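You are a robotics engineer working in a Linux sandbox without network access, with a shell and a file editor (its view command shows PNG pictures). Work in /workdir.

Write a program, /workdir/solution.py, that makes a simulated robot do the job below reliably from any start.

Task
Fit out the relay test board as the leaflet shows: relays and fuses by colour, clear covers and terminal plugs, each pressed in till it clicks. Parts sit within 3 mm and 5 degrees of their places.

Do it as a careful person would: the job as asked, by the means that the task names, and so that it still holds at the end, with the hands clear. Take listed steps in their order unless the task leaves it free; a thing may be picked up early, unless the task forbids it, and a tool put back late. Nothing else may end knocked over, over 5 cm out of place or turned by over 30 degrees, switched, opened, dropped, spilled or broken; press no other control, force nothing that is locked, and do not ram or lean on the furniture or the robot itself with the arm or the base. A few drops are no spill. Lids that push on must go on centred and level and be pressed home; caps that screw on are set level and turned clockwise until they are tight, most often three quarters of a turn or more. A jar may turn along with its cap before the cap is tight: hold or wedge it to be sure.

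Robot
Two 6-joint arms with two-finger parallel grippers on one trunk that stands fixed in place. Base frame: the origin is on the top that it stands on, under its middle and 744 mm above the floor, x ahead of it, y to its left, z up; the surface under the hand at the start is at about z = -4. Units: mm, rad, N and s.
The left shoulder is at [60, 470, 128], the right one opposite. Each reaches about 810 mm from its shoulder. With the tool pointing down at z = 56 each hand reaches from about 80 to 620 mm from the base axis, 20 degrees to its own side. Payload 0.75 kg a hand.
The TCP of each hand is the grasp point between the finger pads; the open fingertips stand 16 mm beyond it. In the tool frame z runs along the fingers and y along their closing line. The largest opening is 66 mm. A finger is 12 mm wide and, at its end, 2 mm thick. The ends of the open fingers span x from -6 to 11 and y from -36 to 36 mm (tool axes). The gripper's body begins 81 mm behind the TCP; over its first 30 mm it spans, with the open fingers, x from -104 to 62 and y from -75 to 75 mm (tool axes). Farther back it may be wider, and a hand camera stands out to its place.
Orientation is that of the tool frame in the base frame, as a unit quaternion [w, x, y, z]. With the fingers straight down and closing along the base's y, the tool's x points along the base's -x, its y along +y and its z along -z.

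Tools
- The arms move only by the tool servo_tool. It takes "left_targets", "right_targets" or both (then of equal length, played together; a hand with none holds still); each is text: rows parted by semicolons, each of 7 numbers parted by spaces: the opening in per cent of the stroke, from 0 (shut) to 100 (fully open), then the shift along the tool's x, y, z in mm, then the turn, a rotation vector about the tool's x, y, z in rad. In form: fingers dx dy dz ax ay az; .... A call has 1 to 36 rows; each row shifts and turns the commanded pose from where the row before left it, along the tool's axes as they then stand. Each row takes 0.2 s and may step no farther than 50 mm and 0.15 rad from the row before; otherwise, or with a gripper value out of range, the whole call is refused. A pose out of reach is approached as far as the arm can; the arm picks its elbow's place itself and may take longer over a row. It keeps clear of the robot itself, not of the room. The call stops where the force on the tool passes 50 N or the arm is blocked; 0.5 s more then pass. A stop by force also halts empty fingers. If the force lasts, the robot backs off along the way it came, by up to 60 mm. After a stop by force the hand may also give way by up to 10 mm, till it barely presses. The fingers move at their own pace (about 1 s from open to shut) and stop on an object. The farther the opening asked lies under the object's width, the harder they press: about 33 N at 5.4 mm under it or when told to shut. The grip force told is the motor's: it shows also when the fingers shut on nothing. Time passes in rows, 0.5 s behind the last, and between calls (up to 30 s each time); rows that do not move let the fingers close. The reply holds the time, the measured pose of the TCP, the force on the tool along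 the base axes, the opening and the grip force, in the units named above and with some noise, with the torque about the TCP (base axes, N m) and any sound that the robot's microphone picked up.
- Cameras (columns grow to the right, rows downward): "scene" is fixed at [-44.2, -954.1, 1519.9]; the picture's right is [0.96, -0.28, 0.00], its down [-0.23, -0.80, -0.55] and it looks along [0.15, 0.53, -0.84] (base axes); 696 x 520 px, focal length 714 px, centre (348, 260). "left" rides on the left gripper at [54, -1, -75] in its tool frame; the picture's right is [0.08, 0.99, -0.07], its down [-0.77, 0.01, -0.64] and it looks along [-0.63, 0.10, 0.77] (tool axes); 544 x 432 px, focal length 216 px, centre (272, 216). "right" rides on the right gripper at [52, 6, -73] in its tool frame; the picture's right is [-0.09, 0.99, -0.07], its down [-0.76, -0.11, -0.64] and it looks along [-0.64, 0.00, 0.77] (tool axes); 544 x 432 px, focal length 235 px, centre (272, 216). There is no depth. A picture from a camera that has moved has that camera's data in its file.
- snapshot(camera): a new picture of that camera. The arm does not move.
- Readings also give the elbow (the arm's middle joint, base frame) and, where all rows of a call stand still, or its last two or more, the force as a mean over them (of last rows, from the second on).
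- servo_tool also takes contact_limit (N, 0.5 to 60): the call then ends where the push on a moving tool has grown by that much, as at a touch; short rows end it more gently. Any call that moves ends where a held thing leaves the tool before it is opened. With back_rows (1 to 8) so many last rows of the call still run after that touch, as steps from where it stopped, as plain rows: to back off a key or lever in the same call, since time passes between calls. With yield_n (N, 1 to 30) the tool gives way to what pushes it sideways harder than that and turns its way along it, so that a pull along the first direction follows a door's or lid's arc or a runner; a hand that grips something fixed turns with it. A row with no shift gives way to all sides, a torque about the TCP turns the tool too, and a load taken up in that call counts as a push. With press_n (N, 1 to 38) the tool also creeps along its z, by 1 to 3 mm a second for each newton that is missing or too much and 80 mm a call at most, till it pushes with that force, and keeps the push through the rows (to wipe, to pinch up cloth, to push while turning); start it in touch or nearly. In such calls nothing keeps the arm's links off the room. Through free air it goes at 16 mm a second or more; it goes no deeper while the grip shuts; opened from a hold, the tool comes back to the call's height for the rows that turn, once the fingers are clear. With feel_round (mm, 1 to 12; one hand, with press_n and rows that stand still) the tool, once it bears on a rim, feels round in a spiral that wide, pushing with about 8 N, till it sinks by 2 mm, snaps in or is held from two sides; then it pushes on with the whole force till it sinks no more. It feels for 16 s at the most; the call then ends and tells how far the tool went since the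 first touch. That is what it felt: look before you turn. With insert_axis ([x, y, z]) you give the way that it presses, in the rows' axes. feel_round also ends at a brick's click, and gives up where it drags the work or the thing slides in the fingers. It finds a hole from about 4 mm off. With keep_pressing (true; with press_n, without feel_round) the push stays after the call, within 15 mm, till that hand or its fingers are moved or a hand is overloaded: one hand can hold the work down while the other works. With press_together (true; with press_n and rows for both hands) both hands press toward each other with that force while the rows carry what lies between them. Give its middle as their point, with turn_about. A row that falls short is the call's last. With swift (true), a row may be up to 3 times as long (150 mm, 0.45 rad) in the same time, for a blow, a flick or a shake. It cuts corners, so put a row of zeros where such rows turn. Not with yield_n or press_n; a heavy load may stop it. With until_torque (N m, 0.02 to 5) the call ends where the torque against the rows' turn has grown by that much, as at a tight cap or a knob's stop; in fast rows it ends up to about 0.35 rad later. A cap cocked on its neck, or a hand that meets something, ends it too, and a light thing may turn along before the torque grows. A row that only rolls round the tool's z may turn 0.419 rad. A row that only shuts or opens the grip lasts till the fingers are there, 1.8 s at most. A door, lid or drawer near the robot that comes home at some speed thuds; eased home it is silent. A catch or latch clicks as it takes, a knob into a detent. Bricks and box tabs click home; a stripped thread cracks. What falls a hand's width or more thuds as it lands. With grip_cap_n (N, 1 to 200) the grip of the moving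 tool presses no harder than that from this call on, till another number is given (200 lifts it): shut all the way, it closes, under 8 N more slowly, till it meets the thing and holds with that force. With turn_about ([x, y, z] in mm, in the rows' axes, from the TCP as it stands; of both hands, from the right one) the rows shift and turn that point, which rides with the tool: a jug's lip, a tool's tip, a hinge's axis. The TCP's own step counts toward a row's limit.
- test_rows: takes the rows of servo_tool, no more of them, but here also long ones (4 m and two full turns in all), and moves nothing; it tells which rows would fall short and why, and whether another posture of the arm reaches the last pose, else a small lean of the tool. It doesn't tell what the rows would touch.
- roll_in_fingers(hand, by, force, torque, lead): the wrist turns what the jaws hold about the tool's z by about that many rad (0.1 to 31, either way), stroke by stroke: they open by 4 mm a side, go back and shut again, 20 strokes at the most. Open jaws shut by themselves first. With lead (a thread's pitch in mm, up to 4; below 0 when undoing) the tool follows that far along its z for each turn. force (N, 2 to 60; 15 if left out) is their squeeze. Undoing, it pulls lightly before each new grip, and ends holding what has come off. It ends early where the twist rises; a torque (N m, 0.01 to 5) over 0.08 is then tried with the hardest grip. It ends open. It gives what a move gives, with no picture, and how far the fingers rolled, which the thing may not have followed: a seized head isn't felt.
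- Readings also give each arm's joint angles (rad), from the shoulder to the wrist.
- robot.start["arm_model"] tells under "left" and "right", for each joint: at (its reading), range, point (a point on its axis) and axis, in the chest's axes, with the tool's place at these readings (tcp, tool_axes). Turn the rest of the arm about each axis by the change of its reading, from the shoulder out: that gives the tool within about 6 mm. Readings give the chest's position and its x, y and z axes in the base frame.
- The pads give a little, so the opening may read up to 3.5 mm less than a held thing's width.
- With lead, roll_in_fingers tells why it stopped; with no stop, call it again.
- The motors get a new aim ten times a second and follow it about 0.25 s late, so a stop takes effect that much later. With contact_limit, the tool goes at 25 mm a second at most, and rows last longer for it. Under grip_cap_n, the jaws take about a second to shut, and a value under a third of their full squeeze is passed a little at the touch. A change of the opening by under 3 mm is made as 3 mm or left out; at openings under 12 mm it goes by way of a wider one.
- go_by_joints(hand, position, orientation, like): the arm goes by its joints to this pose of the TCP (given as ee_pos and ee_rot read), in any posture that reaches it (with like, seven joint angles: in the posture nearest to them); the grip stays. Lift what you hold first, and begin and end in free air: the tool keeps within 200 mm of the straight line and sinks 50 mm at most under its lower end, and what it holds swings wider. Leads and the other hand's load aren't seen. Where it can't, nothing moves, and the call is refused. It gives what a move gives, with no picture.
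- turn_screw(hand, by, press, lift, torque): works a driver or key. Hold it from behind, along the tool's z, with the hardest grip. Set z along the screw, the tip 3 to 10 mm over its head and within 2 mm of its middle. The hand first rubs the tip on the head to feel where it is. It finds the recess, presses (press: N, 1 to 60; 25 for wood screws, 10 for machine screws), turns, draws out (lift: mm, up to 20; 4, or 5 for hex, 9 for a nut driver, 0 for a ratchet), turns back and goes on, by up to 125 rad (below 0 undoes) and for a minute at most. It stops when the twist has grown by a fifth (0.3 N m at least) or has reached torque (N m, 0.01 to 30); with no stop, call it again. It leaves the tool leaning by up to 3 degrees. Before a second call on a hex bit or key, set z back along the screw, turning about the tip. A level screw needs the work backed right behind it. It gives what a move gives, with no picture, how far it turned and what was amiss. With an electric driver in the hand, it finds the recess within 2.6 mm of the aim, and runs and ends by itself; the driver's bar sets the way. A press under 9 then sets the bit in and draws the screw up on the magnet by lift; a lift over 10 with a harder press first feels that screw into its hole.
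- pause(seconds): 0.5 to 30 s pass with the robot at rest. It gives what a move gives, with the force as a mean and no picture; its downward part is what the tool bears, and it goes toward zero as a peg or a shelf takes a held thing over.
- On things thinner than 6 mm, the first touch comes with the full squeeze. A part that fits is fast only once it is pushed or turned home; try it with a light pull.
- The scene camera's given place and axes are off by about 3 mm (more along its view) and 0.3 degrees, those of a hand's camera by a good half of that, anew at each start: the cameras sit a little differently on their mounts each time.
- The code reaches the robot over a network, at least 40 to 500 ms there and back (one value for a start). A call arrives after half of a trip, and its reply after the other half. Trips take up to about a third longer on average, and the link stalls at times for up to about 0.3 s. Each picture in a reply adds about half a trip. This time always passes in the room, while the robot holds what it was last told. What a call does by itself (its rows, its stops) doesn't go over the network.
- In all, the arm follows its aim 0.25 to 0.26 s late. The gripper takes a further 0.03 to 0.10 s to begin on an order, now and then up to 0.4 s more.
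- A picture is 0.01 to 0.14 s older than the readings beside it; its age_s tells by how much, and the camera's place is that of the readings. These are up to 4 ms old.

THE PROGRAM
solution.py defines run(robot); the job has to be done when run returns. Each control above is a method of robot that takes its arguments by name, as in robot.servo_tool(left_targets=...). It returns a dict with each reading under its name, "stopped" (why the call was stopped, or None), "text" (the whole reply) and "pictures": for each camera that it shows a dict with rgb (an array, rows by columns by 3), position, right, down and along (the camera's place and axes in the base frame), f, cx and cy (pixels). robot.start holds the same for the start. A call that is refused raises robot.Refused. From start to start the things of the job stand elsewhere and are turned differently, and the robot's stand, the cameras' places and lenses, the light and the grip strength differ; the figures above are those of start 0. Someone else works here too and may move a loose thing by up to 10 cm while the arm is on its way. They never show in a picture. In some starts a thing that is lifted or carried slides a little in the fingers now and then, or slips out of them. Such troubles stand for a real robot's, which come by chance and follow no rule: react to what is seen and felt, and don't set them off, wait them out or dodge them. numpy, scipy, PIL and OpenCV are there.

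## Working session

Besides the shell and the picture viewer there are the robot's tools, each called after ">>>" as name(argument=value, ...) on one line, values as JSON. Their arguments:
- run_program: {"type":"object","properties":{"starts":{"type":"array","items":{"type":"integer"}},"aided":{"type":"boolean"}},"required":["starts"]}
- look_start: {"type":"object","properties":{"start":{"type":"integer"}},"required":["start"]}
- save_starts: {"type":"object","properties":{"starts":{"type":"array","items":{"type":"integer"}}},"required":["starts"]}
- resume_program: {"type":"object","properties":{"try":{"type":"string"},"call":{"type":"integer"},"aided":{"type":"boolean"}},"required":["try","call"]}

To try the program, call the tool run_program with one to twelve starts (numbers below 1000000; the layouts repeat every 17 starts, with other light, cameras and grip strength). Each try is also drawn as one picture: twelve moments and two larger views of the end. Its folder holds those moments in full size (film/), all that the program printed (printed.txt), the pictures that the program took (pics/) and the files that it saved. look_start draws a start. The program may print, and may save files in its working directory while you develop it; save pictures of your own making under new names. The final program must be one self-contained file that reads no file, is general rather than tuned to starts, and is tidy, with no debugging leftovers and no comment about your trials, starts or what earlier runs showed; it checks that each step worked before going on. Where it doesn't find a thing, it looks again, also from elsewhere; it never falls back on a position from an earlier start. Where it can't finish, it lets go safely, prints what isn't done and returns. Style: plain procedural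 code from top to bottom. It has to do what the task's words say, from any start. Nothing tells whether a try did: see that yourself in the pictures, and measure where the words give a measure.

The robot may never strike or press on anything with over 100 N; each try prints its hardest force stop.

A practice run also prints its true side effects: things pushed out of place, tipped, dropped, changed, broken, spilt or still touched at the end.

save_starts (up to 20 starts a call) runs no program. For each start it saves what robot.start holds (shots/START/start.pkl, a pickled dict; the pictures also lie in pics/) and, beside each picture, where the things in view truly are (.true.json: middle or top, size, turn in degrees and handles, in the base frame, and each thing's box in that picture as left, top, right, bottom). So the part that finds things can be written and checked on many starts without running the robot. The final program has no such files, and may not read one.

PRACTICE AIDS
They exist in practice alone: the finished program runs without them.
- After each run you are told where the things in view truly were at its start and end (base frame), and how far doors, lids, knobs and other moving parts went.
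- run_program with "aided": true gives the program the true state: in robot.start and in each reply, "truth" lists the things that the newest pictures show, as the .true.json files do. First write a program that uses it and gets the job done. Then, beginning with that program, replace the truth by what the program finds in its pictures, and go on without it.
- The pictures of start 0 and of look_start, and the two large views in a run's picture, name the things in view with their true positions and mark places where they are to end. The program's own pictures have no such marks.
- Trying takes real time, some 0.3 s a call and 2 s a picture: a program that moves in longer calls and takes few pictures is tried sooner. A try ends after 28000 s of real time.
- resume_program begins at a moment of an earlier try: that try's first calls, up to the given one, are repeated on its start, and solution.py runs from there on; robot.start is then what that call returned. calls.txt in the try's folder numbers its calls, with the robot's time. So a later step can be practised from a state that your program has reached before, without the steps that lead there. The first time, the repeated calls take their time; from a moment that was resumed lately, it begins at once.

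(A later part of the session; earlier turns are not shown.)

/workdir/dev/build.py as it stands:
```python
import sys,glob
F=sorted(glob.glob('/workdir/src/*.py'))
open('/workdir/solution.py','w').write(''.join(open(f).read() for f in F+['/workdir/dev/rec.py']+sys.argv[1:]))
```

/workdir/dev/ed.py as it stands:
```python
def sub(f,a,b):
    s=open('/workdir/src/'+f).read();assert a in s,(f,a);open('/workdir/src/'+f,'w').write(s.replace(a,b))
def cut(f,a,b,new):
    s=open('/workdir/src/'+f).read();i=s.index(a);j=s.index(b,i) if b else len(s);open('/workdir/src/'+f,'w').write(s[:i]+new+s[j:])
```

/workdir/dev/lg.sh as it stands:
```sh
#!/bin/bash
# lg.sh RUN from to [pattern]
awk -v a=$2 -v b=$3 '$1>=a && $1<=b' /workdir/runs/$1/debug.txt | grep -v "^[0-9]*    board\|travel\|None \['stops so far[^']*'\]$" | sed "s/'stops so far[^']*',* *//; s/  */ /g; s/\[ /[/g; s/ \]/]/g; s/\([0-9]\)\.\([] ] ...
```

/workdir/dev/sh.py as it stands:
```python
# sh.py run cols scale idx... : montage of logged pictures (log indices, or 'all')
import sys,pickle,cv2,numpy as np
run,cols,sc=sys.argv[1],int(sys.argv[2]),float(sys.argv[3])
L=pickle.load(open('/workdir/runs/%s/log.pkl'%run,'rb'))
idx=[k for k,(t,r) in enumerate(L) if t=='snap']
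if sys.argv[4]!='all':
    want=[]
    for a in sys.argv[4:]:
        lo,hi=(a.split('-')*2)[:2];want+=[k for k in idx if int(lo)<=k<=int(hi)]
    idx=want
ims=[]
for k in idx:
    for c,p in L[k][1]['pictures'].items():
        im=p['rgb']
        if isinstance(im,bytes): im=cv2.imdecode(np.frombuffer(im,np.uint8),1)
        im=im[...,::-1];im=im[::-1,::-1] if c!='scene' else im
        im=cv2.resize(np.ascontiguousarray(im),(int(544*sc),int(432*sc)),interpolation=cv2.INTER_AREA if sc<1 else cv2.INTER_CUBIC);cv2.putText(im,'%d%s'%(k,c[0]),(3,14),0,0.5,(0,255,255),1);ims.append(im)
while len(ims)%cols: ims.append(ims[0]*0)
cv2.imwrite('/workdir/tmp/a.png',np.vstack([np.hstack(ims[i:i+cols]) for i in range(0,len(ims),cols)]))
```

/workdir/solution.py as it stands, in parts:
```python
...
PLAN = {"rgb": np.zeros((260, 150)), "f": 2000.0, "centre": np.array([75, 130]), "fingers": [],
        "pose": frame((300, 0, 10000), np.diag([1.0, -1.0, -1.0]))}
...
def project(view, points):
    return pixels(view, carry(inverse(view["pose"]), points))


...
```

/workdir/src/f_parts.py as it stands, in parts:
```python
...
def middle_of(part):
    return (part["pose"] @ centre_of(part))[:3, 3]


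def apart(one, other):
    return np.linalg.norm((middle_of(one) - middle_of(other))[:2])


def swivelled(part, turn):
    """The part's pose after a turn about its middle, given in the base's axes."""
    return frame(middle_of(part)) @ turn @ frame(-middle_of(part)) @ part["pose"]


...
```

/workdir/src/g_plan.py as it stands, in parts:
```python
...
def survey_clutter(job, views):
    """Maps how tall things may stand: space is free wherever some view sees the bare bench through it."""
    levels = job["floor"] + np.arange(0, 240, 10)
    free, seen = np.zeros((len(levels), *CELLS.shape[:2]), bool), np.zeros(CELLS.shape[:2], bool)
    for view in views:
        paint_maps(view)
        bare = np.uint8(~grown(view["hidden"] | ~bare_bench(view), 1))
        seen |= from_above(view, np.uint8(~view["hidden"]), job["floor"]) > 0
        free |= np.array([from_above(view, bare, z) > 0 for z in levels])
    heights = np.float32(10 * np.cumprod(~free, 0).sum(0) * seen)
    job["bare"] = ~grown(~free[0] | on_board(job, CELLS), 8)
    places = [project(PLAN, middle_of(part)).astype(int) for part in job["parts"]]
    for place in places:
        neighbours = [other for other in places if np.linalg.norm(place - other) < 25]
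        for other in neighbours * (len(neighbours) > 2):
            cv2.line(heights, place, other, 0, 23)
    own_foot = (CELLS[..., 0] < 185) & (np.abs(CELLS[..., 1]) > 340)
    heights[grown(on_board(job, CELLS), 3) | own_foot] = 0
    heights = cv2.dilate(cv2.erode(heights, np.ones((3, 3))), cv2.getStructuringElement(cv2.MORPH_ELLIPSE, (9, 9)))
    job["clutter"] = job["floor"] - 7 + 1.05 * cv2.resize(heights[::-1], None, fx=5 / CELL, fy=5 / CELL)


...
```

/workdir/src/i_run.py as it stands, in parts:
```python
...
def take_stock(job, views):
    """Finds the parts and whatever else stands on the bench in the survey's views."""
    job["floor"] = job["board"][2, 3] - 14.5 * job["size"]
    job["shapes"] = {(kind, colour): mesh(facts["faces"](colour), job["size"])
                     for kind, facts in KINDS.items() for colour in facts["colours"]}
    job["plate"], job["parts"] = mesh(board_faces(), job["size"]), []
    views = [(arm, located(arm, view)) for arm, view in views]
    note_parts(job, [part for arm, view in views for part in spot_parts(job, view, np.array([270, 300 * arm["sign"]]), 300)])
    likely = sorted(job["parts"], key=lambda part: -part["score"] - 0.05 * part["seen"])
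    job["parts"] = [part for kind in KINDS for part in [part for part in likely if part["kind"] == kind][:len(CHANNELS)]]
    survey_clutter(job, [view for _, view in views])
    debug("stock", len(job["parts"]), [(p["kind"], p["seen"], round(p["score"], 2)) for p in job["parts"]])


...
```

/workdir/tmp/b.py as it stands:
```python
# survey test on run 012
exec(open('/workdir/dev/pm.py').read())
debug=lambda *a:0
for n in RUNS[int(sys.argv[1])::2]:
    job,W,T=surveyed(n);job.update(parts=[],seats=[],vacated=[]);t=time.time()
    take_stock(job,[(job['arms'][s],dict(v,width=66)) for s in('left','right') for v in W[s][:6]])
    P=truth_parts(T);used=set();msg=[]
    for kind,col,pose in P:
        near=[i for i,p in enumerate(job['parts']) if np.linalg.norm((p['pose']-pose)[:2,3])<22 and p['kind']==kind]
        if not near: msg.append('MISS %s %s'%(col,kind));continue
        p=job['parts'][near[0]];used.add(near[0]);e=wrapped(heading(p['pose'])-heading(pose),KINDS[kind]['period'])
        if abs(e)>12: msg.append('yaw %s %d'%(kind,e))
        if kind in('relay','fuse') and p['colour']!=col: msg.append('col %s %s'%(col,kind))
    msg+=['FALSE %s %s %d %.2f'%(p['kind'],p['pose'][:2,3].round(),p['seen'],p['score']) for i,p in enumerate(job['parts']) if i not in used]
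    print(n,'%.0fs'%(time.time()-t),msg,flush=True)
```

```bash
cd /workdir && python - <<'E'
exec(open('dev/ed.py').read())
sub('i_run.py','''    likely = sorted(job["parts"], key=lambda part: -part["score"] - 0.05 * part["seen"])
''','''    in_trays = [part for part in job["parts"] if len(neighbours_of(job, part)) > 2]
    likely = sorted(in_trays, key=lambda part: -part["score"] - 0.05 * part["seen"])
''')
sub('f_parts.py','''def swivelled(''','''def neighbours_of(job, part):
    return [other for other in job["parts"] if apart(part, other) < 125]


def swivelled(''')
cut('g_plan.py','    places = [project(PLAN','    own_foot','''    for part in job["parts"]:
        for other in neighbours_of(job, part):
            cv2.line(heights, *project(PLAN, [middle_of(part), middle_of(other)]).astype(int), 0, 23)
''')
E
(python tmp/b.py 0 > tmp/o0 2>&1 &  python tmp/b.py 1 > tmp/o1 2>&1; wait); cat tmp/o0 tmp/o1; python dev/build.py && python -m pyflakes solution.py
```

```text
0 38s ['yaw plug -179']
3 52s []
7 53s []
11 35s ['yaw plug -176']
13 62s ['MISS red fuse', 'yaw plug -178', 'FALSE fuse [454. 173.] 2 1.23']
15 34s []
2 43s []
5 29s []
8 46s []
12 54s []
14 32s []
16 58s ['MISS blue relay']
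python3.13: No module named pyflakes
```

```bash
cd /workdir && python - <<'E'
exec(open('dev/ed.py').read())
sub('i_run.py','''    in_trays = [part for part in job["parts"] if len(neighbours_of(job, part)) > 2]
    likely = sorted(in_trays,''','''    in_rows = [part for part in job["parts"] if [other["kind"] for other in neighbours_of(job, part)].count(part["kind"]) > 1]
    likely = sorted(in_rows,''')
sub('i_run.py','in_rows','lined_up')
E
python dev/build.py; python -c "import ast;ast.parse(open('/workdir/solution.py').read())"
```

```text
(no output)
```

>>> run_program(starts=[0,3,5,7,8,12,13,16], aided=true)

```text
start 0: the program ran to its end; ended at 1386 s after 657 calls; force stops 0; side effects: none; picture: runs/016_start0/film.png
truly, at the start (base frame, mm): blue relay middle [222.0, 337.0, 19.0], turned -119.0 degrees; yellow relay middle [256.0, 386.0, 19.0], turned -21.0 degrees; yellow relay middle [245.0, 262.0, 19.0], turned 159.0 degrees; blue relay middle [248.0, 209.0, 19.0], turned -64.0 degrees; relay cover middle [323.0, 383.0, 18.0], turned -159.0 degrees; relay cover middle [324.0, 318.0, 18.0], turned 21.0 degrees; relay cover middle [351.0, 267.0, 18.0], turned 15.0 degrees; relay cover middle [351.0, 213.0, 18.0], turned -172.0 degrees; red fuse middle [331.0, -296.0, 16.0], turned -108.0 degrees; red fuse middle [316.0, -344.0, 16.0], turned -108.0 degrees; blue fuse middle [347.0, -248.0, 16.0], turned -108.0 degrees; red fuse middle [287.0, -399.0, 15.0], turned 70.0 degrees; terminal plug middle [246.0, -269.0, 12.0], turned -108.0 degrees; terminal plug middle [230.0, -317.0, 12.0], turned -108.0 degrees; terminal plug middle [215.0, -365.0, 12.0], turned -108.0 degrees; fuse tray middle [281.0, -306.0, 4.0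], turned -108.0 degrees
truly, at the end (base frame, mm): blue relay middle [307.0, -79.0, 37.0], turned -83.0 degrees; yellow relay middle [302.0, -29.0, 37.0], turned -83.0 degrees; yellow relay middle [296.0, 22.0, 37.0], turned -83.0 degrees; blue relay middle [290.0, 72.0, 37.0], turned -83.0 degrees; relay cover middle [290.0, 72.0, 43.0], turned 96.0 degrees; relay cover middle [296.0, 22.0, 43.0], turned 97.0 degrees; relay cover middle [302.0, -28.0, 43.0], turned 97.0 degrees; relay cover middle [307.0, -79.0, 43.0], turned 97.0 degrees; red fuse middle [249.0, 68.0, 31.0], turned -84.0 degrees; red fuse middle [255.0, 17.0, 31.0], turned 96.0 degrees; blue fuse middle [261.0, -34.0, 31.0], turned 96.0 degrees; red fuse middle [266.0, -84.0, 31.0], turned 98.0 degrees; terminal plug middle [230.0, -87.0, 28.0], turned -83.0 degrees; terminal plug middle [213.0, 63.0, 28.0], turned -83.0 degrees; terminal plug middle [219.0, 13.0, 28.0], turned -83.0 degrees; terminal plug middle [224.0, -37.0, 28.0], turned -83.0 degrees
All parts are fitted.

start 3: the program ran to its end; ended at 955 s after 596 calls; force stops 0; side effects: none; picture: runs/016_start3/film.png
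truly, at the start (base frame, mm): blue relay middle [261.0, 277.0, 16.0], turned -89.0 degrees; yellow relay middle [303.0, 437.0, 16.0], turned -113.0 degrees; yellow relay middle [287.0, 382.0, 16.0], turned 64.0 degrees; blue relay middle [297.0, 326.0, 16.0], turned -111.0 degrees; relay cover middle [411.0, 407.0, 16.0], turned 19.0 degrees; relay cover middle [381.0, 359.0, 16.0], turned -14.0 degrees; relay cover middle [371.0, 305.0, 16.0], turned 102.0 degrees; relay cover middle [372.0, 246.0, 16.0], turned -12.0 degrees; red fuse middle [180.0, -229.0, 12.0], turned 38.0 degrees; red fuse middle [163.0, -275.0, 13.0], turned -126.0 degrees; blue fuse middle [222.0, -195.0, 13.0], turned -126.0 degrees; red fuse middle [134.0, -315.0, 13.0], turned -126.0 degrees; terminal plug middle [151.0, -142.0, 10.0], turned -126.0 degrees; terminal plug middle [121.0, -183.0, 10.0], turned -126.0 degrees; terminal plug middle [92.0, -223.0, 10.0], turned -126.0 degrees; terminal plug middle [62.0, -263.0, 10.0], turned -126.0 degrees
truly, at the end (base frame, mm): blue relay middle [333.0, 128.0, 34.0], turned -102.0 degrees; yellow relay middle [313.0, 30.0, 34.0], turned -100.0 degrees; yellow relay middle [323.0, 79.0, 34.0], turned -102.0 degrees; blue relay middle [303.0, -19.0, 34.0], turned -101.0 degrees; relay cover middle [333.0, 128.0, 40.0], turned 77.0 degrees; relay cover middle [323.0, 80.0, 40.0], turned -102.0 degrees; relay cover middle [313.0, 30.0, 41.0], turned 81.0 degrees; relay cover middle [303.0, -18.0, 40.0], turned -101.0 degrees; red fuse middle [290.0, 87.0, 27.0], turned -106.0 degrees; red fuse middle [263.0, -10.0, 28.0], turned 79.0 degrees; blue fuse middle [273.0, 39.0, 28.0], turned 78.0 degrees; red fuse middle [293.0, 137.0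, 28.0], turned 79.0 degrees; terminal plug middle [258.0, 144.0, 25.0], turned -101.0 degrees; terminal plug middle [248.0, 95.0, 25.0], turned -102.0 degrees; terminal plug middle [238.0, 46.0, 25.0], turned -102.0 degrees; terminal plug middle [228.0, -3.0, 25.0], turned -101.0 degrees
All parts are fitted.

start 5: the program ran to its end; ended at 1090 s after 573 calls; force stops 0; side effects: none; picture: runs/016_start5/film.png
truly, at the start (base frame, mm): blue relay middle [217.0, -205.0, 14.0], turned 72.0 degrees; yellow relay middle [213.0, -263.0, 14.0], turned -38.0 degrees; yellow relay middle [204.0, -372.0, 14.0], turned -108.0 degrees; blue relay middle [197.0, -316.0, 14.0], turned -31.0 degrees; relay cover middle [304.0, -218.0, 14.0], turned -127.0 degrees; relay cover middle [309.0, -271.0, 14.0], turned 75.0 degrees; relay cover middle [295.0, -324.0, 14.0], turned 120.0 degrees; relay cover middle [275.0, -387.0, 14.0], turned 86.0 degrees; red fuse middle [376.0, 318.0, 12.0], turned -95.0 degrees; red fuse middle [372.0, 264.0, 12.0], turned -95.0 degrees; blue fuse middle [381.0, 373.0, 12.0], turned -95.0 degrees; red fuse middle [367.0, 209.0, 12.0], turned -95.0 degrees; terminal plug middle [284.0, 381.0, 8.0], turned -95.0 degrees; terminal plug middle [280.0, 326.0, 8.0], turned -95.0 degrees; terminal plug middle [275.0, 272.0, 8.0], turned -95.0 degrees; terminal plug middle [270.0, 218.0, 8.0], turned -95.0 degrees
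truly, at the end (base frame, mm): blue relay middle [313.0, 77.0, 34.0], turned -90.0 degrees; yellow relay middle [313.0, 23.0, 34.0], turned -90.0 degrees; yellow relay middle [313.0, -32.0, 34.0], turned -90.0 degrees; blue relay middle [313.0, -86.0, 34.0], turned -90.0 degrees; relay cover middle [313.0, 77.0, 41.0], turned -90.0 degrees; relay cover middle [313.0, 22.0, 41.0], turned -90.0 degrees; relay cover middle [313.0, -32.0, 41.0], turned -90.0 degrees; relay cover middle [313.0, -87.0, 41.0], turned -90.0 degrees; red fuse middle [268.0, 23.0, 28.0], turned -89.0 degrees; red fuse middle [268.0, 77.0, 28.0], turned -90.0 degrees; blue fuse middle [268.0, -32.0, 29.0], turned -90.0 degrees; red fuse middle [269.0, -86.0, 28.0], turned 90.0 degrees; terminal plug middle [229.0, -32.0, 25.0], turned -90.0 degrees; terminal plug middle [229.0, 22.0, 25.0], turned -90.0 degrees; terminal plug middle [229.0, 77.0, 25.0], turned -90.0 degrees; terminal plug middle [229.0, -87.0, 25.0], turned -90.0 degrees
All parts are fitted.

start 7: the program ran to its end; ended at 1197 s after 640 calls; force stops 0; side effects: none; picture: runs/016_start7/film.png
truly, at the start (base frame, mm): blue relay middle [334.0, -428.0, 18.0], turned 16.0 degrees; yellow relay middle [321.0, -376.0, 18.0], turned 27.0 degrees; yellow relay middle [344.0, -252.0, 18.0], turned -42.0 degrees; blue relay middle [346.0, -309.0, 18.0], turned -26.0 degrees; relay cover middle [218.0, -419.0, 18.0], turned 4.0 degrees; relay cover middle [220.0, -351.0, 18.0], turned -100.0 degrees; relay cover middle [237.0, -307.0, 18.0], turned 82.0 degrees; relay cover middle [224.0, -248.0, 18.0], turned 180.0 degrees; red fuse middle [248.0, 212.0, 15.0], turned 92.0 degrees; red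 fuse middle [246.0, 265.0, 15.0], turned 92.0 degrees; blue fuse middle [250.0, 159.0, 15.0], turned 92.0 degrees; red fuse middle [245.0, 318.0, 15.0], turned 92.0 degrees; terminal plug middle [345.0, 162.0, 11.0], turned 92.0 degrees; terminal plug middle [343.0, 215.0, 11.0], turned 92.0 degrees; terminal plug middle [341.0, 268.0, 11.0], turned 92.0 degrees; terminal plug middle [339.0, 321.0, 11.0], turned 92.0 degrees
truly, at the end (base frame, mm): blue relay middle [291.0, 41.0, 37.0], turned -89.0 degrees; yellow relay middle [291.0, -13.0, 37.0], turned -90.0 degrees; yellow relay middle [291.0, -65.0, 37.0], turned -90.0 degrees; blue relay middle [291.0, -119.0, 37.0], turned -90.0 degrees; relay cover middle [291.0, 41.0, 43.0], turned -89.0 degrees; relay cover middle [291.0, -13.0, 43.0], turned -90.0 degrees; relay cover middle [291.0, -66.0, 43.0], turned -90.0 degrees; relay cover middle [291.0, -119.0, 43.0], turned -90.0 degrees; red fuse middle [248.0, -119.0, 31.0], turned -88.0 degrees; red fuse middle [248.0, -13.0, 31.0], turned 90.0 degrees; blue fuse middle [248.0, -66.0, 31.0], turned -90.0 degrees; red fuse middle [248.0, 40.0, 31.0], turned 91.0 degrees; terminal plug middle [210.0, -119.0, 27.0], turned -90.0 degrees; terminal plug middle [209.0, -66.0, 27.0], turned -90.0 degrees; terminal plug middle [209.0, -13.0, 27.0], turned -90.0 degrees; terminal plug middle [209.0, 40.0, 27.0], turned -90.0 degrees
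All parts are fitted.

start 8: the program ran to its end; ended at 1070 s after 594 calls; force stops 0; side effects: none; picture: runs/016_start8/film.png
truly, at the start (base frame, mm): blue relay middle [231.0, 224.0, 16.0], turned -146.0 degrees; yellow relay middle [226.0, 292.0, 16.0], turned 111.0 degrees; yellow relay middle [248.0, 144.0, 16.0], turned 39.0 degrees; blue relay middle [202.0, 337.0, 16.0], turned -137.0 degrees; relay cover middle [328.0, 350.0, 16.0], turned 103.0 degrees; relay cover middle [326.0, 289.0, 16.0], turned -155.0 degrees; relay cover middle [333.0, 231.0, 16.0], turned -160.0 degrees; relay cover middle [340.0, 173.0, 16.0], turned 3.0 degrees; red fuse middle [343.0, -315.0, 13.0], turned -100.0 degrees; red fuse middle [333.0, -372.0, 13.0], turned -100.0 degrees; blue fuse middle [353.0, -259.0, 13.0], turned -100.0 degrees; red fuse middle [323.0, -428.0, 13.0], turned -100.0 degrees; terminal plug middle [253.0, -242.0, 9.0], turned -100.0 degrees; terminal plug middle [243.0, -298.0, 9.0], turned -100.0 degrees; terminal plug middle [233.0, -354.0, 9.0], turned -100.0 degrees; terminal plug middle [223.0, -410.0, 9.0], turned -100.0 degrees
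truly, at the end (base frame, mm): blue relay middle [316.0, 58.0, 37.0], turned -97.0 degrees; yellow relay middle [302.0, -55.0, 37.0], turned -97.0 degrees; yellow relay middle [309.0, 2.0, 37.0], turned -97.0 degrees; blue relay middle [296.0, -112.0, 37.0], turned -97.0 degrees; relay cover middle [316.0, 58.0, 44.0], turned -96.0 degrees; relay cover middle [309.0, 2.0, 44.0], turned -97.0 degrees; relay cover middle [302.0, -55.0, 44.0], turned 83.0 degrees; relay cover middle [296.0, -112.0, 44.0], turned 83.0 degrees; red fuse middle [250.0, -106.0, 30.0], turned -97.0 degrees; red fuse middle [270.0, 64.0, 30.0], turned 83.0 degrees; blue fuse middle [256.0, -49.0, 30.0], turned -97.0 degrees; red fuse middle [263.0, 7.0, 30.0], turned -97.0 degrees; terminal plug middle [209.0, -101.0, 27.0], turned -97.0 degrees; terminal plug middle [229.0, 69.0, 27.0], turned -97.0 degrees; terminal plug middle [222.0, 12.0, 27.0], turned -97.0 degrees; terminal plug middle [215.0, -44.0, 27.0], turned -97.0 degrees
All parts are fitted.

start 12: the program ran to its end; ended at 846 s after 510 calls; force stops 0; side effects: none; picture: runs/016_start12/film.png
truly, at the start (base frame, mm): blue relay middle [232.0, 386.0, 19.0], turned 149.0 degrees; yellow relay middle [262.0, 329.0, 19.0], turned -96.0 degrees; yellow relay middle [272.0, 216.0, 19.0], turned 14.0 degrees; blue relay middle [238.0, 270.0, 19.0], turned 79.0 degrees; relay cover middle [340.0, 387.0, 19.0], turned 65.0 degrees; relay cover middle [360.0, 333.0, 19.0], turned 97.0 degrees; relay cover middle [353.0, 281.0, 19.0], turned 4.0 degrees; relay cover middle [374.0, 221.0, 19.0], turned -96.0 degrees; red fuse middle [231.0, -182.0, 16.0], turned -41.0 degrees; red fuse middle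 [269.0, -215.0, 16.0], turned -41.0 degrees; blue fuse middle [193.0, -149.0, 16.0], turned -41.0 degrees; red fuse middle [308.0, -249.0, 16.0], turned -41.0 degrees; terminal plug middle [134.0, -217.0, 13.0], turned -41.0 degrees; terminal plug middle [172.0, -250.0, 13.0], turned -41.0 degrees; terminal plug middle [210.0, -283.0, 13.0], turned -41.0 degrees; terminal plug middle [249.0, -317.0, 13.0], turned -41.0 degrees
truly, at the end (base frame, mm): blue relay middle [331.0, -27.0, 37.0], turned -83.0 degrees; yellow relay middle [324.0, 23.0, 37.0], turned -82.0 degrees; yellow relay middle [317.0, 73.0, 37.0], turned -82.0 degrees; blue relay middle [311.0, 124.0, 37.0], turned -83.0 degrees; relay cover middle [311.0, 124.0, 43.0], turned 97.0 degrees; relay cover middle [317.0, 74.0, 43.0], turned -82.0 degrees; relay cover middle [324.0, 23.0, 43.0], turned 98.0 degrees; relay cover middle [331.0, -27.0, 43.0], turned -83.0 degrees; red fuse middle [270.0, 119.0, 32.0], turned 96.0 degrees; red fuse middle [290.0, -32.0, 31.0], turned -83.0 degrees; blue fuse middle [283.0, 18.0, 31.0], turned -83.0 degrees; red fuse middle [276.0, 69.0, 31.0], turned -83.0 degrees; terminal plug middle [240.0, 64.0, 28.0], turned -83.0 degrees; terminal plug middle [233.0, 114.0, 28.0], turned -83.0 degrees; terminal plug middle [247.0, 13.0, 28.0], turned -82.0 degrees; terminal plug middle [253.0, -37.0, 28.0], turned -83.0 degrees
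All parts are fitted.

start 13: the program ran to its end; ended at 926 s after 497 calls; force stops 0; side effects: none; picture: runs/016_start13/film.png
truly, at the start (base frame, mm): blue relay middle [105.0, 316.0, 19.0], turned 163.0 degrees; yellow relay middle [97.0, 252.0, 19.0], turned -44.0 degrees; yellow relay middle [106.0, 200.0, 19.0], turned -83.0 degrees; blue relay middle [134.0, 145.0, 19.0], turned 10.0 degrees; relay cover middle [194.0, 346.0, 19.0], turned -8.0 degrees; relay cover middle [211.0, 290.0, 19.0], turned 26.0 degrees; relay cover middle [214.0, 233.0, 19.0], turned 135.0 degrees; relay cover middle [229.0, 180.0, 19.0], turned -173.0 degrees; red fuse middle [356.0, -270.0, 16.0], turned -81.0 degrees; red fuse middle [364.0, -320.0, 16.0], turned 99.0 degrees; blue fuse middle [349.0, -220.0, 16.0], turned -81.0 degrees; red fuse middle [372.0, -370.0, 16.0], turned -81.0 degrees; terminal plug middle [261.0, -234.0, 13.0], turned -81.0 degrees; terminal plug middle [268.0, -284.0, 13.0], turned -81.0 degrees; terminal plug middle [276.0, -333.0, 13.0], turned -81.0 degrees; terminal plug middle [283.0, -383.0, 13.0], turned -81.0 degrees
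truly, at the end (base frame, mm): blue relay middle [224.0, 46.0, 37.0], turned -79.0 degrees; yellow relay middle [234.0, -3.0, 37.0], turned -79.0 degrees; yellow relay middle [244.0, -52.0, 37.0], turned -79.0 degrees; blue relay middle [254.0, -101.0, 37.0], turned -79.0 degrees; relay cover middle [224.0, 46.0, 43.0], turned 101.0 degrees; relay cover middle [234.0, -3.0, 43.0], turned -78.0 degrees; relay cover middle [244.0, -52.0, 43.0], turned -79.0 degrees; relay cover middle [254.0, -101.0, 43.0], turned 101.0 degrees; red fuse middle [213.0, -109.0, 31.0], turned -78.0 degrees; red fuse middle [194.0, -11.0, 31.0], turned 102.0 degrees; blue fuse middle [204.0, -60.0, 31.0], turned -79.0 degrees; red fuse middle [184.0, 39.0, 31.0], turned -78.0 degrees; terminal plug middle [168.0, -67.0, 28.0], turned -79.0 degrees; terminal plug middle [178.0, -117.0, 28.0], turned -79.0 degrees; terminal plug middle [158.0, -18.0, 28.0], turned -79.0 degrees; terminal plug middle [148.0, 31.0, 28.0], turned -79.0 degrees
All parts are fitted.

start 16: the program ran to its end; ended at 948 s after 564 calls; force stops 0; side effects: none; picture: runs/016_start16/film.png
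truly, at the start (base frame, mm): blue relay middle [167.0, 163.0, 20.0], turned 151.0 degrees; yellow relay middle [170.0, 220.0, 20.0], turned 27.0 degrees; yellow relay middle [154.0, 286.0, 20.0], turned 32.0 degrees; blue relay middle [152.0, 342.0, 20.0], turned 86.0 degrees; relay cover middle [224.0, 359.0, 20.0], turned -19.0 degrees; relay cover middle [232.0, 301.0, 20.0], turned -101.0 degrees; relay cover middle [245.0, 249.0, 20.0], turned -113.0 degrees; relay cover middle [275.0, 193.0, 20.0], turned 105.0 degrees; red fuse middle [343.0, -218.0, 18.0], turned -79.0 degrees; red fuse middle [353.0, -270.0, 18.0], turned -79.0 degrees; blue fuse middle [333.0, -166.0, 18.0], turned -79.0 degrees; red fuse middle [355.0, -339.0, 17.0], turned 113.0 degrees; terminal plug middle [240.0, -183.0, 14.0], turned -79.0 degrees; terminal plug middle [250.0, -235.0, 14.0], turned -79.0 degrees; terminal plug middle [260.0, -287.0, 14.0], turned -79.0 degrees; terminal plug middle [270.0, -339.0, 14.0], turned -79.0 degrees
truly, at the end (base frame, mm): blue relay middle [255.0, 94.0, 39.0], turned -77.0 degrees; yellow relay middle [279.0, -10.0, 39.0], turned -77.0 degrees; yellow relay middle [267.0, 41.0, 39.0], turned -77.0 degrees; blue relay middle [291.0, -62.0, 39.0], turned -77.0 degrees; relay cover middle [255.0, 93.0, 46.0], turned -77.0 degrees; relay cover middle [267.0, 42.0, 46.0], turned -77.0 degrees; relay cover middle [279.0, -10.0, 46.0], turned -77.0 degrees; relay cover middle [291.0, -62.0, 46.0], turned 103.0 degrees; red fuse middle [249.0, -71.0, 33.0], turned -77.0 degrees; red fuse middle [225.0, 32.0, 33.0], turned -77.0 degrees; blue fuse middle [237.0, -19.0, 33.0], turned -78.0 degrees; red fuse middle [213.0, 83.0, 33.0],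 turned -77.0 degrees; terminal plug middle [212.0, -80.0, 30.0], turned -77.0 degrees; terminal plug middle [200.0, -29.0, 30.0], turned -77.0 degrees; terminal plug middle [187.0, 23.0, 30.0], turned -77.0 degrees; terminal plug middle [175.0, 75.0, 30.0], turned -78.0 degrees
All parts are fitted.
```

```bash
cd /workdir; cp -r src tmp/src016; for n in 0 3 5 7 8 12 13 16; do echo "== $n fills $(grep -c '=== fill' runs/016_start$n/debug.txt) LOST $(grep -c LOST runs/016_start$n/debug.txt) $(grep ' end ' runs/016_start$n/debug.txt)"; grep -o "heard: [a-z, ]*" runs/016_start$n/debug.txt | sort | uniq -c | tr '\n' ' '; echo; done; dev/lg.sh 016_start3 0 999 "=== fill|LOST|plan|check|!"
```

```text
== 0 fills 21 LOST 2 657 end 1458.52 219.86
     16 heard: snap 
== 3 fills 18 LOST 0 596 end 1196.37 205.45
      1 heard: pop, pop      16 heard: snap 
== 5 fills 17 LOST 0 573 end 1098.89 143.07
     16 heard: snap 
== 7 fills 19 LOST 1 640 end 1384.5 241.13
     16 heard: snap 
== 8 fills 19 LOST 1 594 end 1255.22 208.38
     16 heard: snap 
== 12 fills 16 LOST 0 510 end 1124.39 207.1
     16 heard: snap 
== 13 fills 16 LOST 0 497 end 1215.98 239.73
     16 heard: snap 
== 16 fills 20 LOST 1 564 end 1229.11 248.68
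     16 heard: snap 
28 ! None ['every row is in reach']
31 ! None ['every row is in reach']
34 ! None ['every row is in reach']
37 ! None ['every row is in reach']
41 ! None ['every row is in reach']
44 ! None ['every row is in reach']
47 ! None ['every row is in reach']
50 ! None ['every row is in reach']
52 === fill blue relay 4 []
53 ! None ['every row is in reach']
56 ! None ['every row is in reach']
57 ! None ['every row is in reach']
57 plan 0.0 ('left', (0, 0)) (0.0, 35.3) (0.0, 35.3) seat
73 ! None ['heard: snap']
79 check 0.53 [-0.4 -0.3 -0.6 0.2 1.2 0.4] T:rel 303 -19 34 y-11 t0
79 === fill blue relay 1 []
80 ! None ['every row is in reach']
83 ! None ['every row is in reach']
84 ! None ['every row is in reach']
84 plan 0.0 ('left', (0, 0)) (0.0, 35.3) (0.0, 35.3) seat
99 ! None ['heard: snap']
105 check 0.52 [0 -0.5 -0.6 -0.1 0.7 0.4] T:rel 333 128 34 y-12 t0
105 === fill yellow relay 3 []
106 ! None ['every row is in reach']
109 ! None ['every row is in reach']
110 ! None ['every row is in reach']
110 plan 0.0 ('left', (0, 0)) (0.0, 35.3) (0.0, 35.3) seat
125 ! None ['heard: snap']
131 check 0.53 [-0.2 -0.5 -0.9 0.2 1.2 0.7] T:rel 313 30 34 y-11 t0
131 === fill yellow relay 2 []
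132 ! None ['every row is in reach']
135 ! None ['every row is in reach']
136 ! None ['every row is in reach']
136 plan 2.0 ('left', (180, 0)) (1.0, 35.3) (1.0, 35.3) seat
151 ! None ['heard: snap']
157 check 0.5 [-1 -0.2 -0.8 0.4 1.2 0.2] T:rel 323 79 34 y-12 t0
157 === fill clear cover 4 []
158 ! None ['every row is in reach']
161 ! None ['every row is in reach']
162 ! None ['every row is in reach']
162 plan 0.01 ('left', (0, 0)) (0.0, 43.1) (0.0, 43.1) seat
181 ! None ['heard: snap']
187 check 0.7 [-1.9 -0.5 0.6 -0.8 3.9 0.6] T:cov 303 -18 40 y-11 t0
187 === fill clear cover 3 []
188 ! None ['every row is in reach']
191 ! None ['every row is in reach']
192 ! None ['every row is in reach']
192 plan 0.87 ('left', (0, 0)) (0.0, 43.1) (0.8, 43.1) seat
209 ! None ['heard: snap']
215 check 0.64 [0.8 -0.6 0.5 -0.7 -1.9 -0.2] T:cov 313 31 40 y168 t0
215 === fill clear cover 2 []
216 ! None ['every row is in reach']
219 ! None ['every row is in reach']
220 ! None ['every row is in reach']
220 plan 0.9 ('left', (0, 0)) (0.0, 43.1) (0.9, 43.1) seat
236 ! None ['heard: snap']
242 check 0.65 [0.7 0 0.6 0.1 -1.6 0.1] T:cov 323 80 40 y-12 t0
242 === fill clear cover 1 []
243 ! None ['every row is in reach']
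246 ! None ['every row is in reach']
247 ! None ['every row is in reach']
247 plan 0.94 ('left', (0, 0)) (0.0, 43.1) (0.9, 43.1) seat
265 ! None ['heard: snap']
271 check 0.72 [0 -0.1 1.3 -0.4 -0.1 -0.6] T:cov 333 128 40 y168 t0
271 === fill blue fuse 3 []
273 ! None ['every row is in reach']
276 ! None ['every row is in reach']
277 ! None ['every row is in reach']
277 plan 0.01 ('right', (0, 0)) (0.0, 39.5) (0.0, 39.5) seat
290 ! None ['heard: snap']
296 check 0.32 [-0.5 -0.1 -0.1 -0.1 1 0.4] T:fus 273 39 28 y168 t1
296 === fill red fuse 1 []
297 ! None ['every row is in reach']
301 ! None ['every row is in reach']
302 ! None ['every row is in reach']
302 plan 10.47 ('left', (0, 45)) (5.4, 39.5) (5.0, 39.5) seat
341 check 0.1 [0.2 0.2 0 -0.4 0.3 0.1] T:fus 281 145 20 y168 t48
341 === fill red fuse 4 ['red fuse 1']
342 ! None ['every row is in reach']
343 ! None ['every row is in reach']
343 plan 0.0 ('left', (0, 0)) (0.0, 39.5) (0.0, 39.5) seat
381 check 0.17 [-0.8 -0.1 0 -0.1 4.7 0.6] T:fus 269 -11 27 y-11 t90
381 === fill red fuse 2 ['red fuse 1', 'red fuse 4']
382 ! None ['every row is in reach']
383 ! None ['every row is in reach']
383 plan 0.0 ('left', (0, 0)) (0.0, 39.5) (0.0, 39.5) seat
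403 ! None ['heard: pop, pop']
404 ! None ['heard: snap']
406 check 0.23 [0.1 1 -0.5 -2.2 0.8 -2.8] T:fus 290 87 27 y-16 t86
406 === fill red fuse 1 []
408 ! None ['every row is in reach']
411 ! None ["right hand would fall short: row 4, 5 (row 4: the arm would meet the robot's body; short by 10.0 mm and 1.169 rad; no clear posture reaches the last pose fro
412 ! None ["right hand would fall short: row 5 (row 5: the arm would meet the robot's body; short by 33.0 mm and 0.017 rad; no clear posture reaches the last pose from h
413 ! None ["right hand would fall short: row 5 (row 5: the arm would meet the robot's body; short by 15.0 mm and 0.0 rad; no clear posture reaches the last pose from her
414 ! None ['every row is in reach']
415 ! None ['every row is in reach']
415 plan 14.76 ('right', (270, 22)) (4.2, 21.2) (10.4, 17.2) seat
443 ! None ['heard: snap']
449 check 0.39 [-0.1 -0.1 0.1 -0.5 -0.2 0.4] T:fus 293 137 28 y169 t2
449 === fill red fuse 4 []
450 ! None ['every row is in reach']
453 ! None ['every row is in reach']
454 ! None ['every row is in reach']
454 plan 0.01 ('right', (0, 0)) (0.0, 39.5) (0.0, 39.5) seat
470 ! None ['heard: snap']
476 check 0.29 [-0.6 -0.6 0.1 -0.2 1.1 0.8] T:fus 263 -10 28 y169 t0
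476 === fill green plug 1 []
477 ! None ['every row is in reach']
481 ! None ['every row is in reach']
482 ! None ['every row is in reach']
482 plan 2.15 ('left', (0, -22)) (0.9, 34.9) (1.2, 34.9) seat
500 ! None ['heard: snap']
506 check 0.53 [-0.1 -0.2 0.5 -0.4 -1.1 0.6] T:plu 258 144 25 y-11 t0
506 === fill green plug 2 []
508 ! None ['every row is in reach']
511 ! None ['every row is in reach']
512 ! None ['every row is in reach']
512 plan 6.66 ('right', (90, -12)) (3.3, 28.1) (3.3, 28.1) seat
530 ! None ['heard: snap']
536 check 0.52 [-0.1 0.2 0.7 0.8 -1 -0.2] T:plu 248 95 25 y-12 t0
536 === fill green plug 3 []
537 ! None ['every row is in reach']
540 ! None ['every row is in reach']
541 ! None ['every row is in reach']
541 plan 0.01 ('right', (0, 0)) (0.0, 34.9) (0.0, 34.9) seat
559 ! None ['heard: snap']
565 check 0.43 [-0.4 0.3 0 0.8 0.7 0.3] T:plu 238 46 25 y-12 t0
565 === fill green plug 4 []
566 ! None ['every row is in reach']
569 ! None ['every row is in reach']
570 ! None ['every row is in reach']
570 plan 0.01 ('right', (0, 0)) (0.0, 34.9) (0.0, 34.9) seat
587 ! None ['heard: snap']
593 check 0.44 [-0.5 0.2 0 0.9 0.8 0.8] T:plu 228 -3 25 y-11 t0
```

View /workdir/runs/016_start3/film.png

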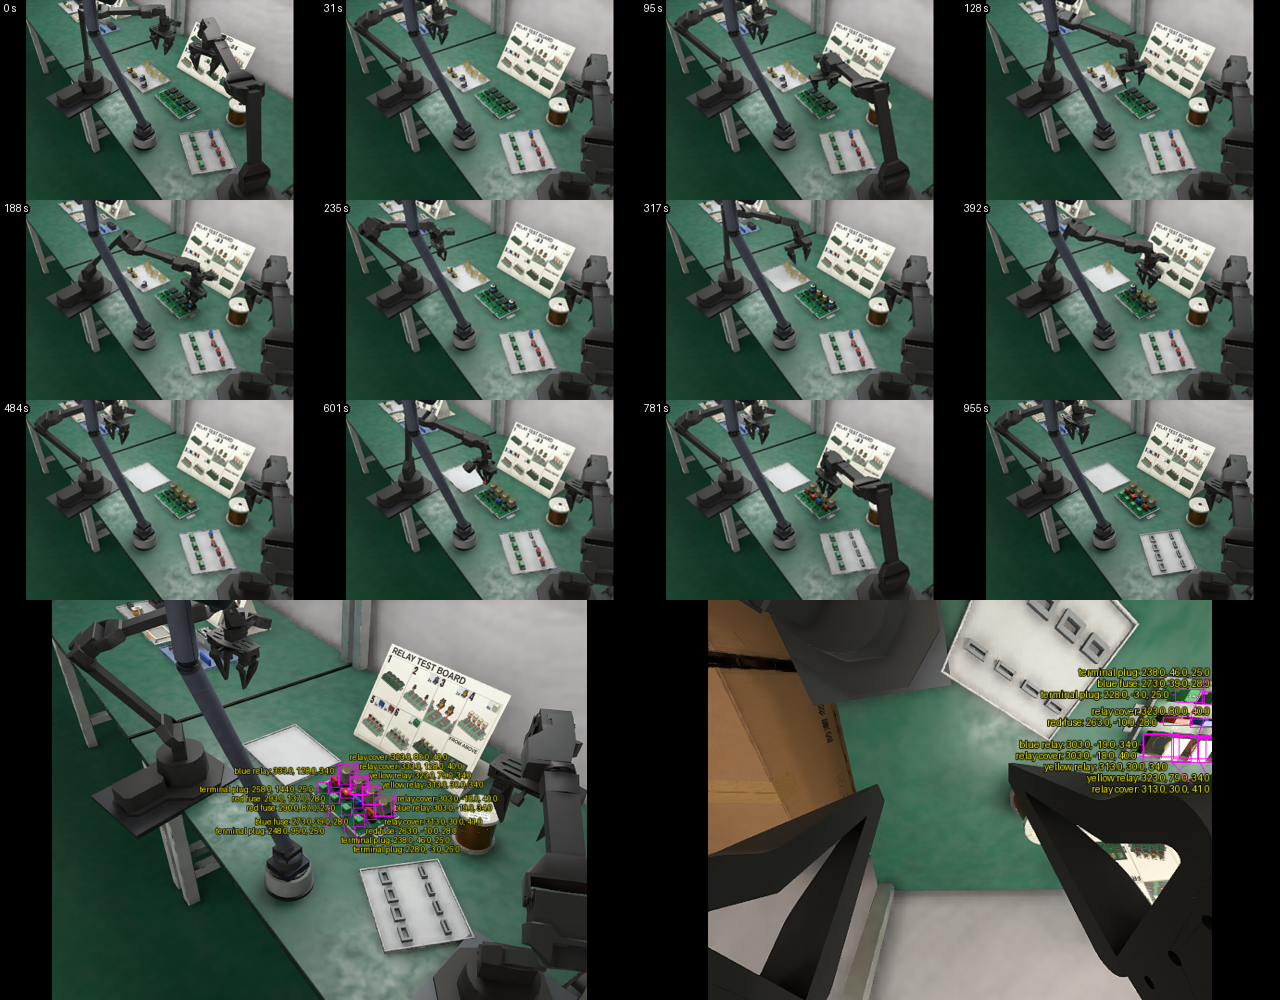

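```bash
cd /workdir && sed -i "s/travel\\\\|None/travel\\\\|every row is\\\\|None/" dev/lg.sh && dev/lg.sh 016_start3 296 406 | cut -c1-150; python dev/sh.py 016_start3 4 0.7 300-350
```

```text
296 check 0.32 [-0.5 -0.1 -0.1 -0.1 1 0.4] T:fus 273 39 28 y168 t1
296 === fill red fuse 1 []
299 inspect False ('red', 0.4, 1.0, 126.6, 1.7) T:fus 180 -230 12 y128 t0
302 plan 10.47 ('left', (0, 45)) (5.4, 39.5) (5.0, 39.5) seat
306 near 0.52 1.03 [2.6 -1.6 -4.6 -7.1 -5.6 0.8] [-1.6 -3 7.3] T:fus 180 -230 12 y128 t0
308 near 0.54 1.18 [-2 2.7 -1.3 6.1 4.6 -0.6] [-1.2 -1.1 5] T:fus 180 -230 12 y128 t0
309 down [2.1 1.1 -1] [-1 11.5 3.1]
310 down [2.3 0 0] [-0.5 15.8 2.9]
311 down [2.3 0 0] [0.2 13.7 1.9]
312 down [2.3 0 0] [0.5 13.7 1.3]
313 grip 25.8 26.51
315 held 0.45 [-2.9 0.1 -1.2 0.5 -2.9 -0.5] T:fus 181 -228 81 y129 t0
318 gauge [-9.5 -1.2 15.8 -0.4 16.5 -0.2] q 0.41 held [3.6 0.3 6.1 0.7 13.9 -0.5] F 4.0 T:fus 294 138 45 y169 t2
320 gauge [4.4 -1.2 17 0 -13.5 0.1] q 0.49 held [-1.3 0.2 0.5 0.6 0.3 -0.7] F -6.7 T:fus 292 138 46 y169 t17
322 gauge [-10.1 -1 1.1 0.2 10.2 -0.3] q 0.44 held [-1.6 -0.1 14.4 0 10.7 -1] F 3.8 T:fus 293 138 40 y168 t4
324 gauge [0.8 0.9 14.8 0.1 0.4 0.2] q 0.53 held [-1.3 0 13.7 0.1 10.8 -1] F -6.5 T:fus 286 137 55 y169 t14
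326 gauge [1.2 2.7 13.5 0 0.1 -0.2] q 0.53 held [-1 0 13.3 0.2 10.9 -1] F 2.5 T:fus 286 135 53 y168 t15
328 gauge [1.8 -0.3 4.5 -0.3 -0.2 -0.3] q 0.52 held [-1 0 13.2 0.1 10.9 -0.9] F 4.5 T:fus 286 138 44 y168 t15
329 press 9 [0.4 -2.1 3.7] [-1.5 4.9 -9] False 25.8
337 press 9 [-0.3 -0.4 3.4] [-2.1 3.6 -8.2] False 0.0
341 check 0.1 [0.2 0.2 0 -0.4 0.3 0.1] T:fus 281 145 20 y168 t48
341 === fill red fuse 4 ['red fuse 1']
343 plan 0.0 ('left', (0, 0)) (0.0, 39.5) (0.0, 39.5) seat
346 near 0.3 0.76 [-8 5 -6.3 -1.9 2.2 0.3] [7.1 -5.3 4.8] T:fus 281 145 20 y168 t48
348 near 0.31 0.79 [0.5 1.3 -1.9 1.3 -2.7 0.3] [0.8 -0.7 2.5] T:fus 281 145 20 y168 t48
349 down [0.1 0.4 0.4] [-1 0.8 12.7]
350 grip 25.8 26.51
352 held 0.36 [-4.6 -0.1 11.8 0.1 1.4 -0.4] T:fus 283 142 82 y169 t48
356 gauge [-1.7 -1.9 21.3 -0.9 0.1 0.2] q 0.38 held [-3.8 -0.2 8.9 0 1.3 -0.6] F -0.8 T:fus 262 -11 60 y-12 t51
358 gauge [-6.5 2.5 4.5 0.4 -8.9 -0.7] q 0.35 held [0.5 0.1 4.9 0.2 -8.1 -0.2] F -0.3 T:fus 262 -8 39 y-12 t51
360 gauge [2 0.4 7.7 0.2 0.3 0.1] q 0.32 held [0 0.1 7.7 0.2 -7.8 -0.2] F -1.0 T:fus 273 -12 44 y-12 t42
363 gauge [-6.3 -0.9 7.2 -0.1 10.6 0.2] q 0.33 held [5.9 0.1 6.6 0.4 2.8 -0.2] F -2.7 T:fus 271 -12 42 y-11 t42
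365 gauge [1.2 -1.2 15.2 -0.4 -1.2 0] q 0.3 held [5.7 0.1 5.9 0.3 1.6 -0.4] F -0.9 T:fus 274 -13 51 y-12 t53
367 gauge [-0.3 -0.1 4.6 0.5 0.9 0.2] q 0.27 held [6.3 0.2 5.6 0.1 2.5 -0.6] F -0.8 T:fus 273 -12 40 y-12 t51
368 press 9 [-1.1 2.1 10.3] [-1.8 0.5 -6.7] False 25.8
377 press 9 [2.7 -7.3 1.3] [-1.1 1.4 -3.7] False 0.0
381 check 0.17 [-0.8 -0.1 0 -0.1 4.7 0.6] T:fus 269 -11 27 y-11 t90
381 === fill red fuse 2 ['red fuse 1', 'red fuse 4']
383 plan 0.0 ('left', (0, 0)) (0.0, 39.5) (0.0, 39.5) seat
386 near 0.27 0.67 [-5.6 -1.7 -4.7 -3.2 -0.3 -0.6] [6 -0.4 4] T:fus 269 -11 27 y-11 t90
388 near 0.37 0.79 [7.2 -3.7 -2.9 -5 2.6 -3.2] [-9.2 -0.2 4.5] T:fus 269 -11 27 y-11 t90
390 near 0.29 0.7 [-4.8 2.2 0.2 0.7 -4.7 -6.3] [8.8 -2.2 1.9] T:fus 269 -11 27 y-11 t90
391 down [-0.5 -0.3 -0.9] [1.9 -1.1 3.5]
392 grip 25.8 26.51
394 held 0.36 [-1.8 0.3 3.7 0.2 -10.5 -1.9] T:fus 267 -8 91 y-20 t90
397 gauge [-0.4 -0.2 15.9 -0.3 0.4 -0.3] q 0.32 held [-2 0.3 3.4 0.4 -10.2 -1.5] F 0.2 T:fus 291 86 54 y-12 t76
399 gauge [-0.6 0.2 4.5 -0.2 0 -0.5] q 0.29 held [-1.7 0.3 2.5 0.7 -10.4 -1.3] F 3.3 T:fus 292 86 42 y-12 t76
400 press 9 [1.1 -0.8 8.5] [-1.4 2.4 -8] False 25.8
403 ! None ['heard: pop, pop']
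404 ! None ['heard: snap']
406 check 0.23 [0.1 1 -0.5 -2.2 0.8 -2.8] T:fus 290 87 27 y-16 t86
406 === fill red fuse 1 []
```

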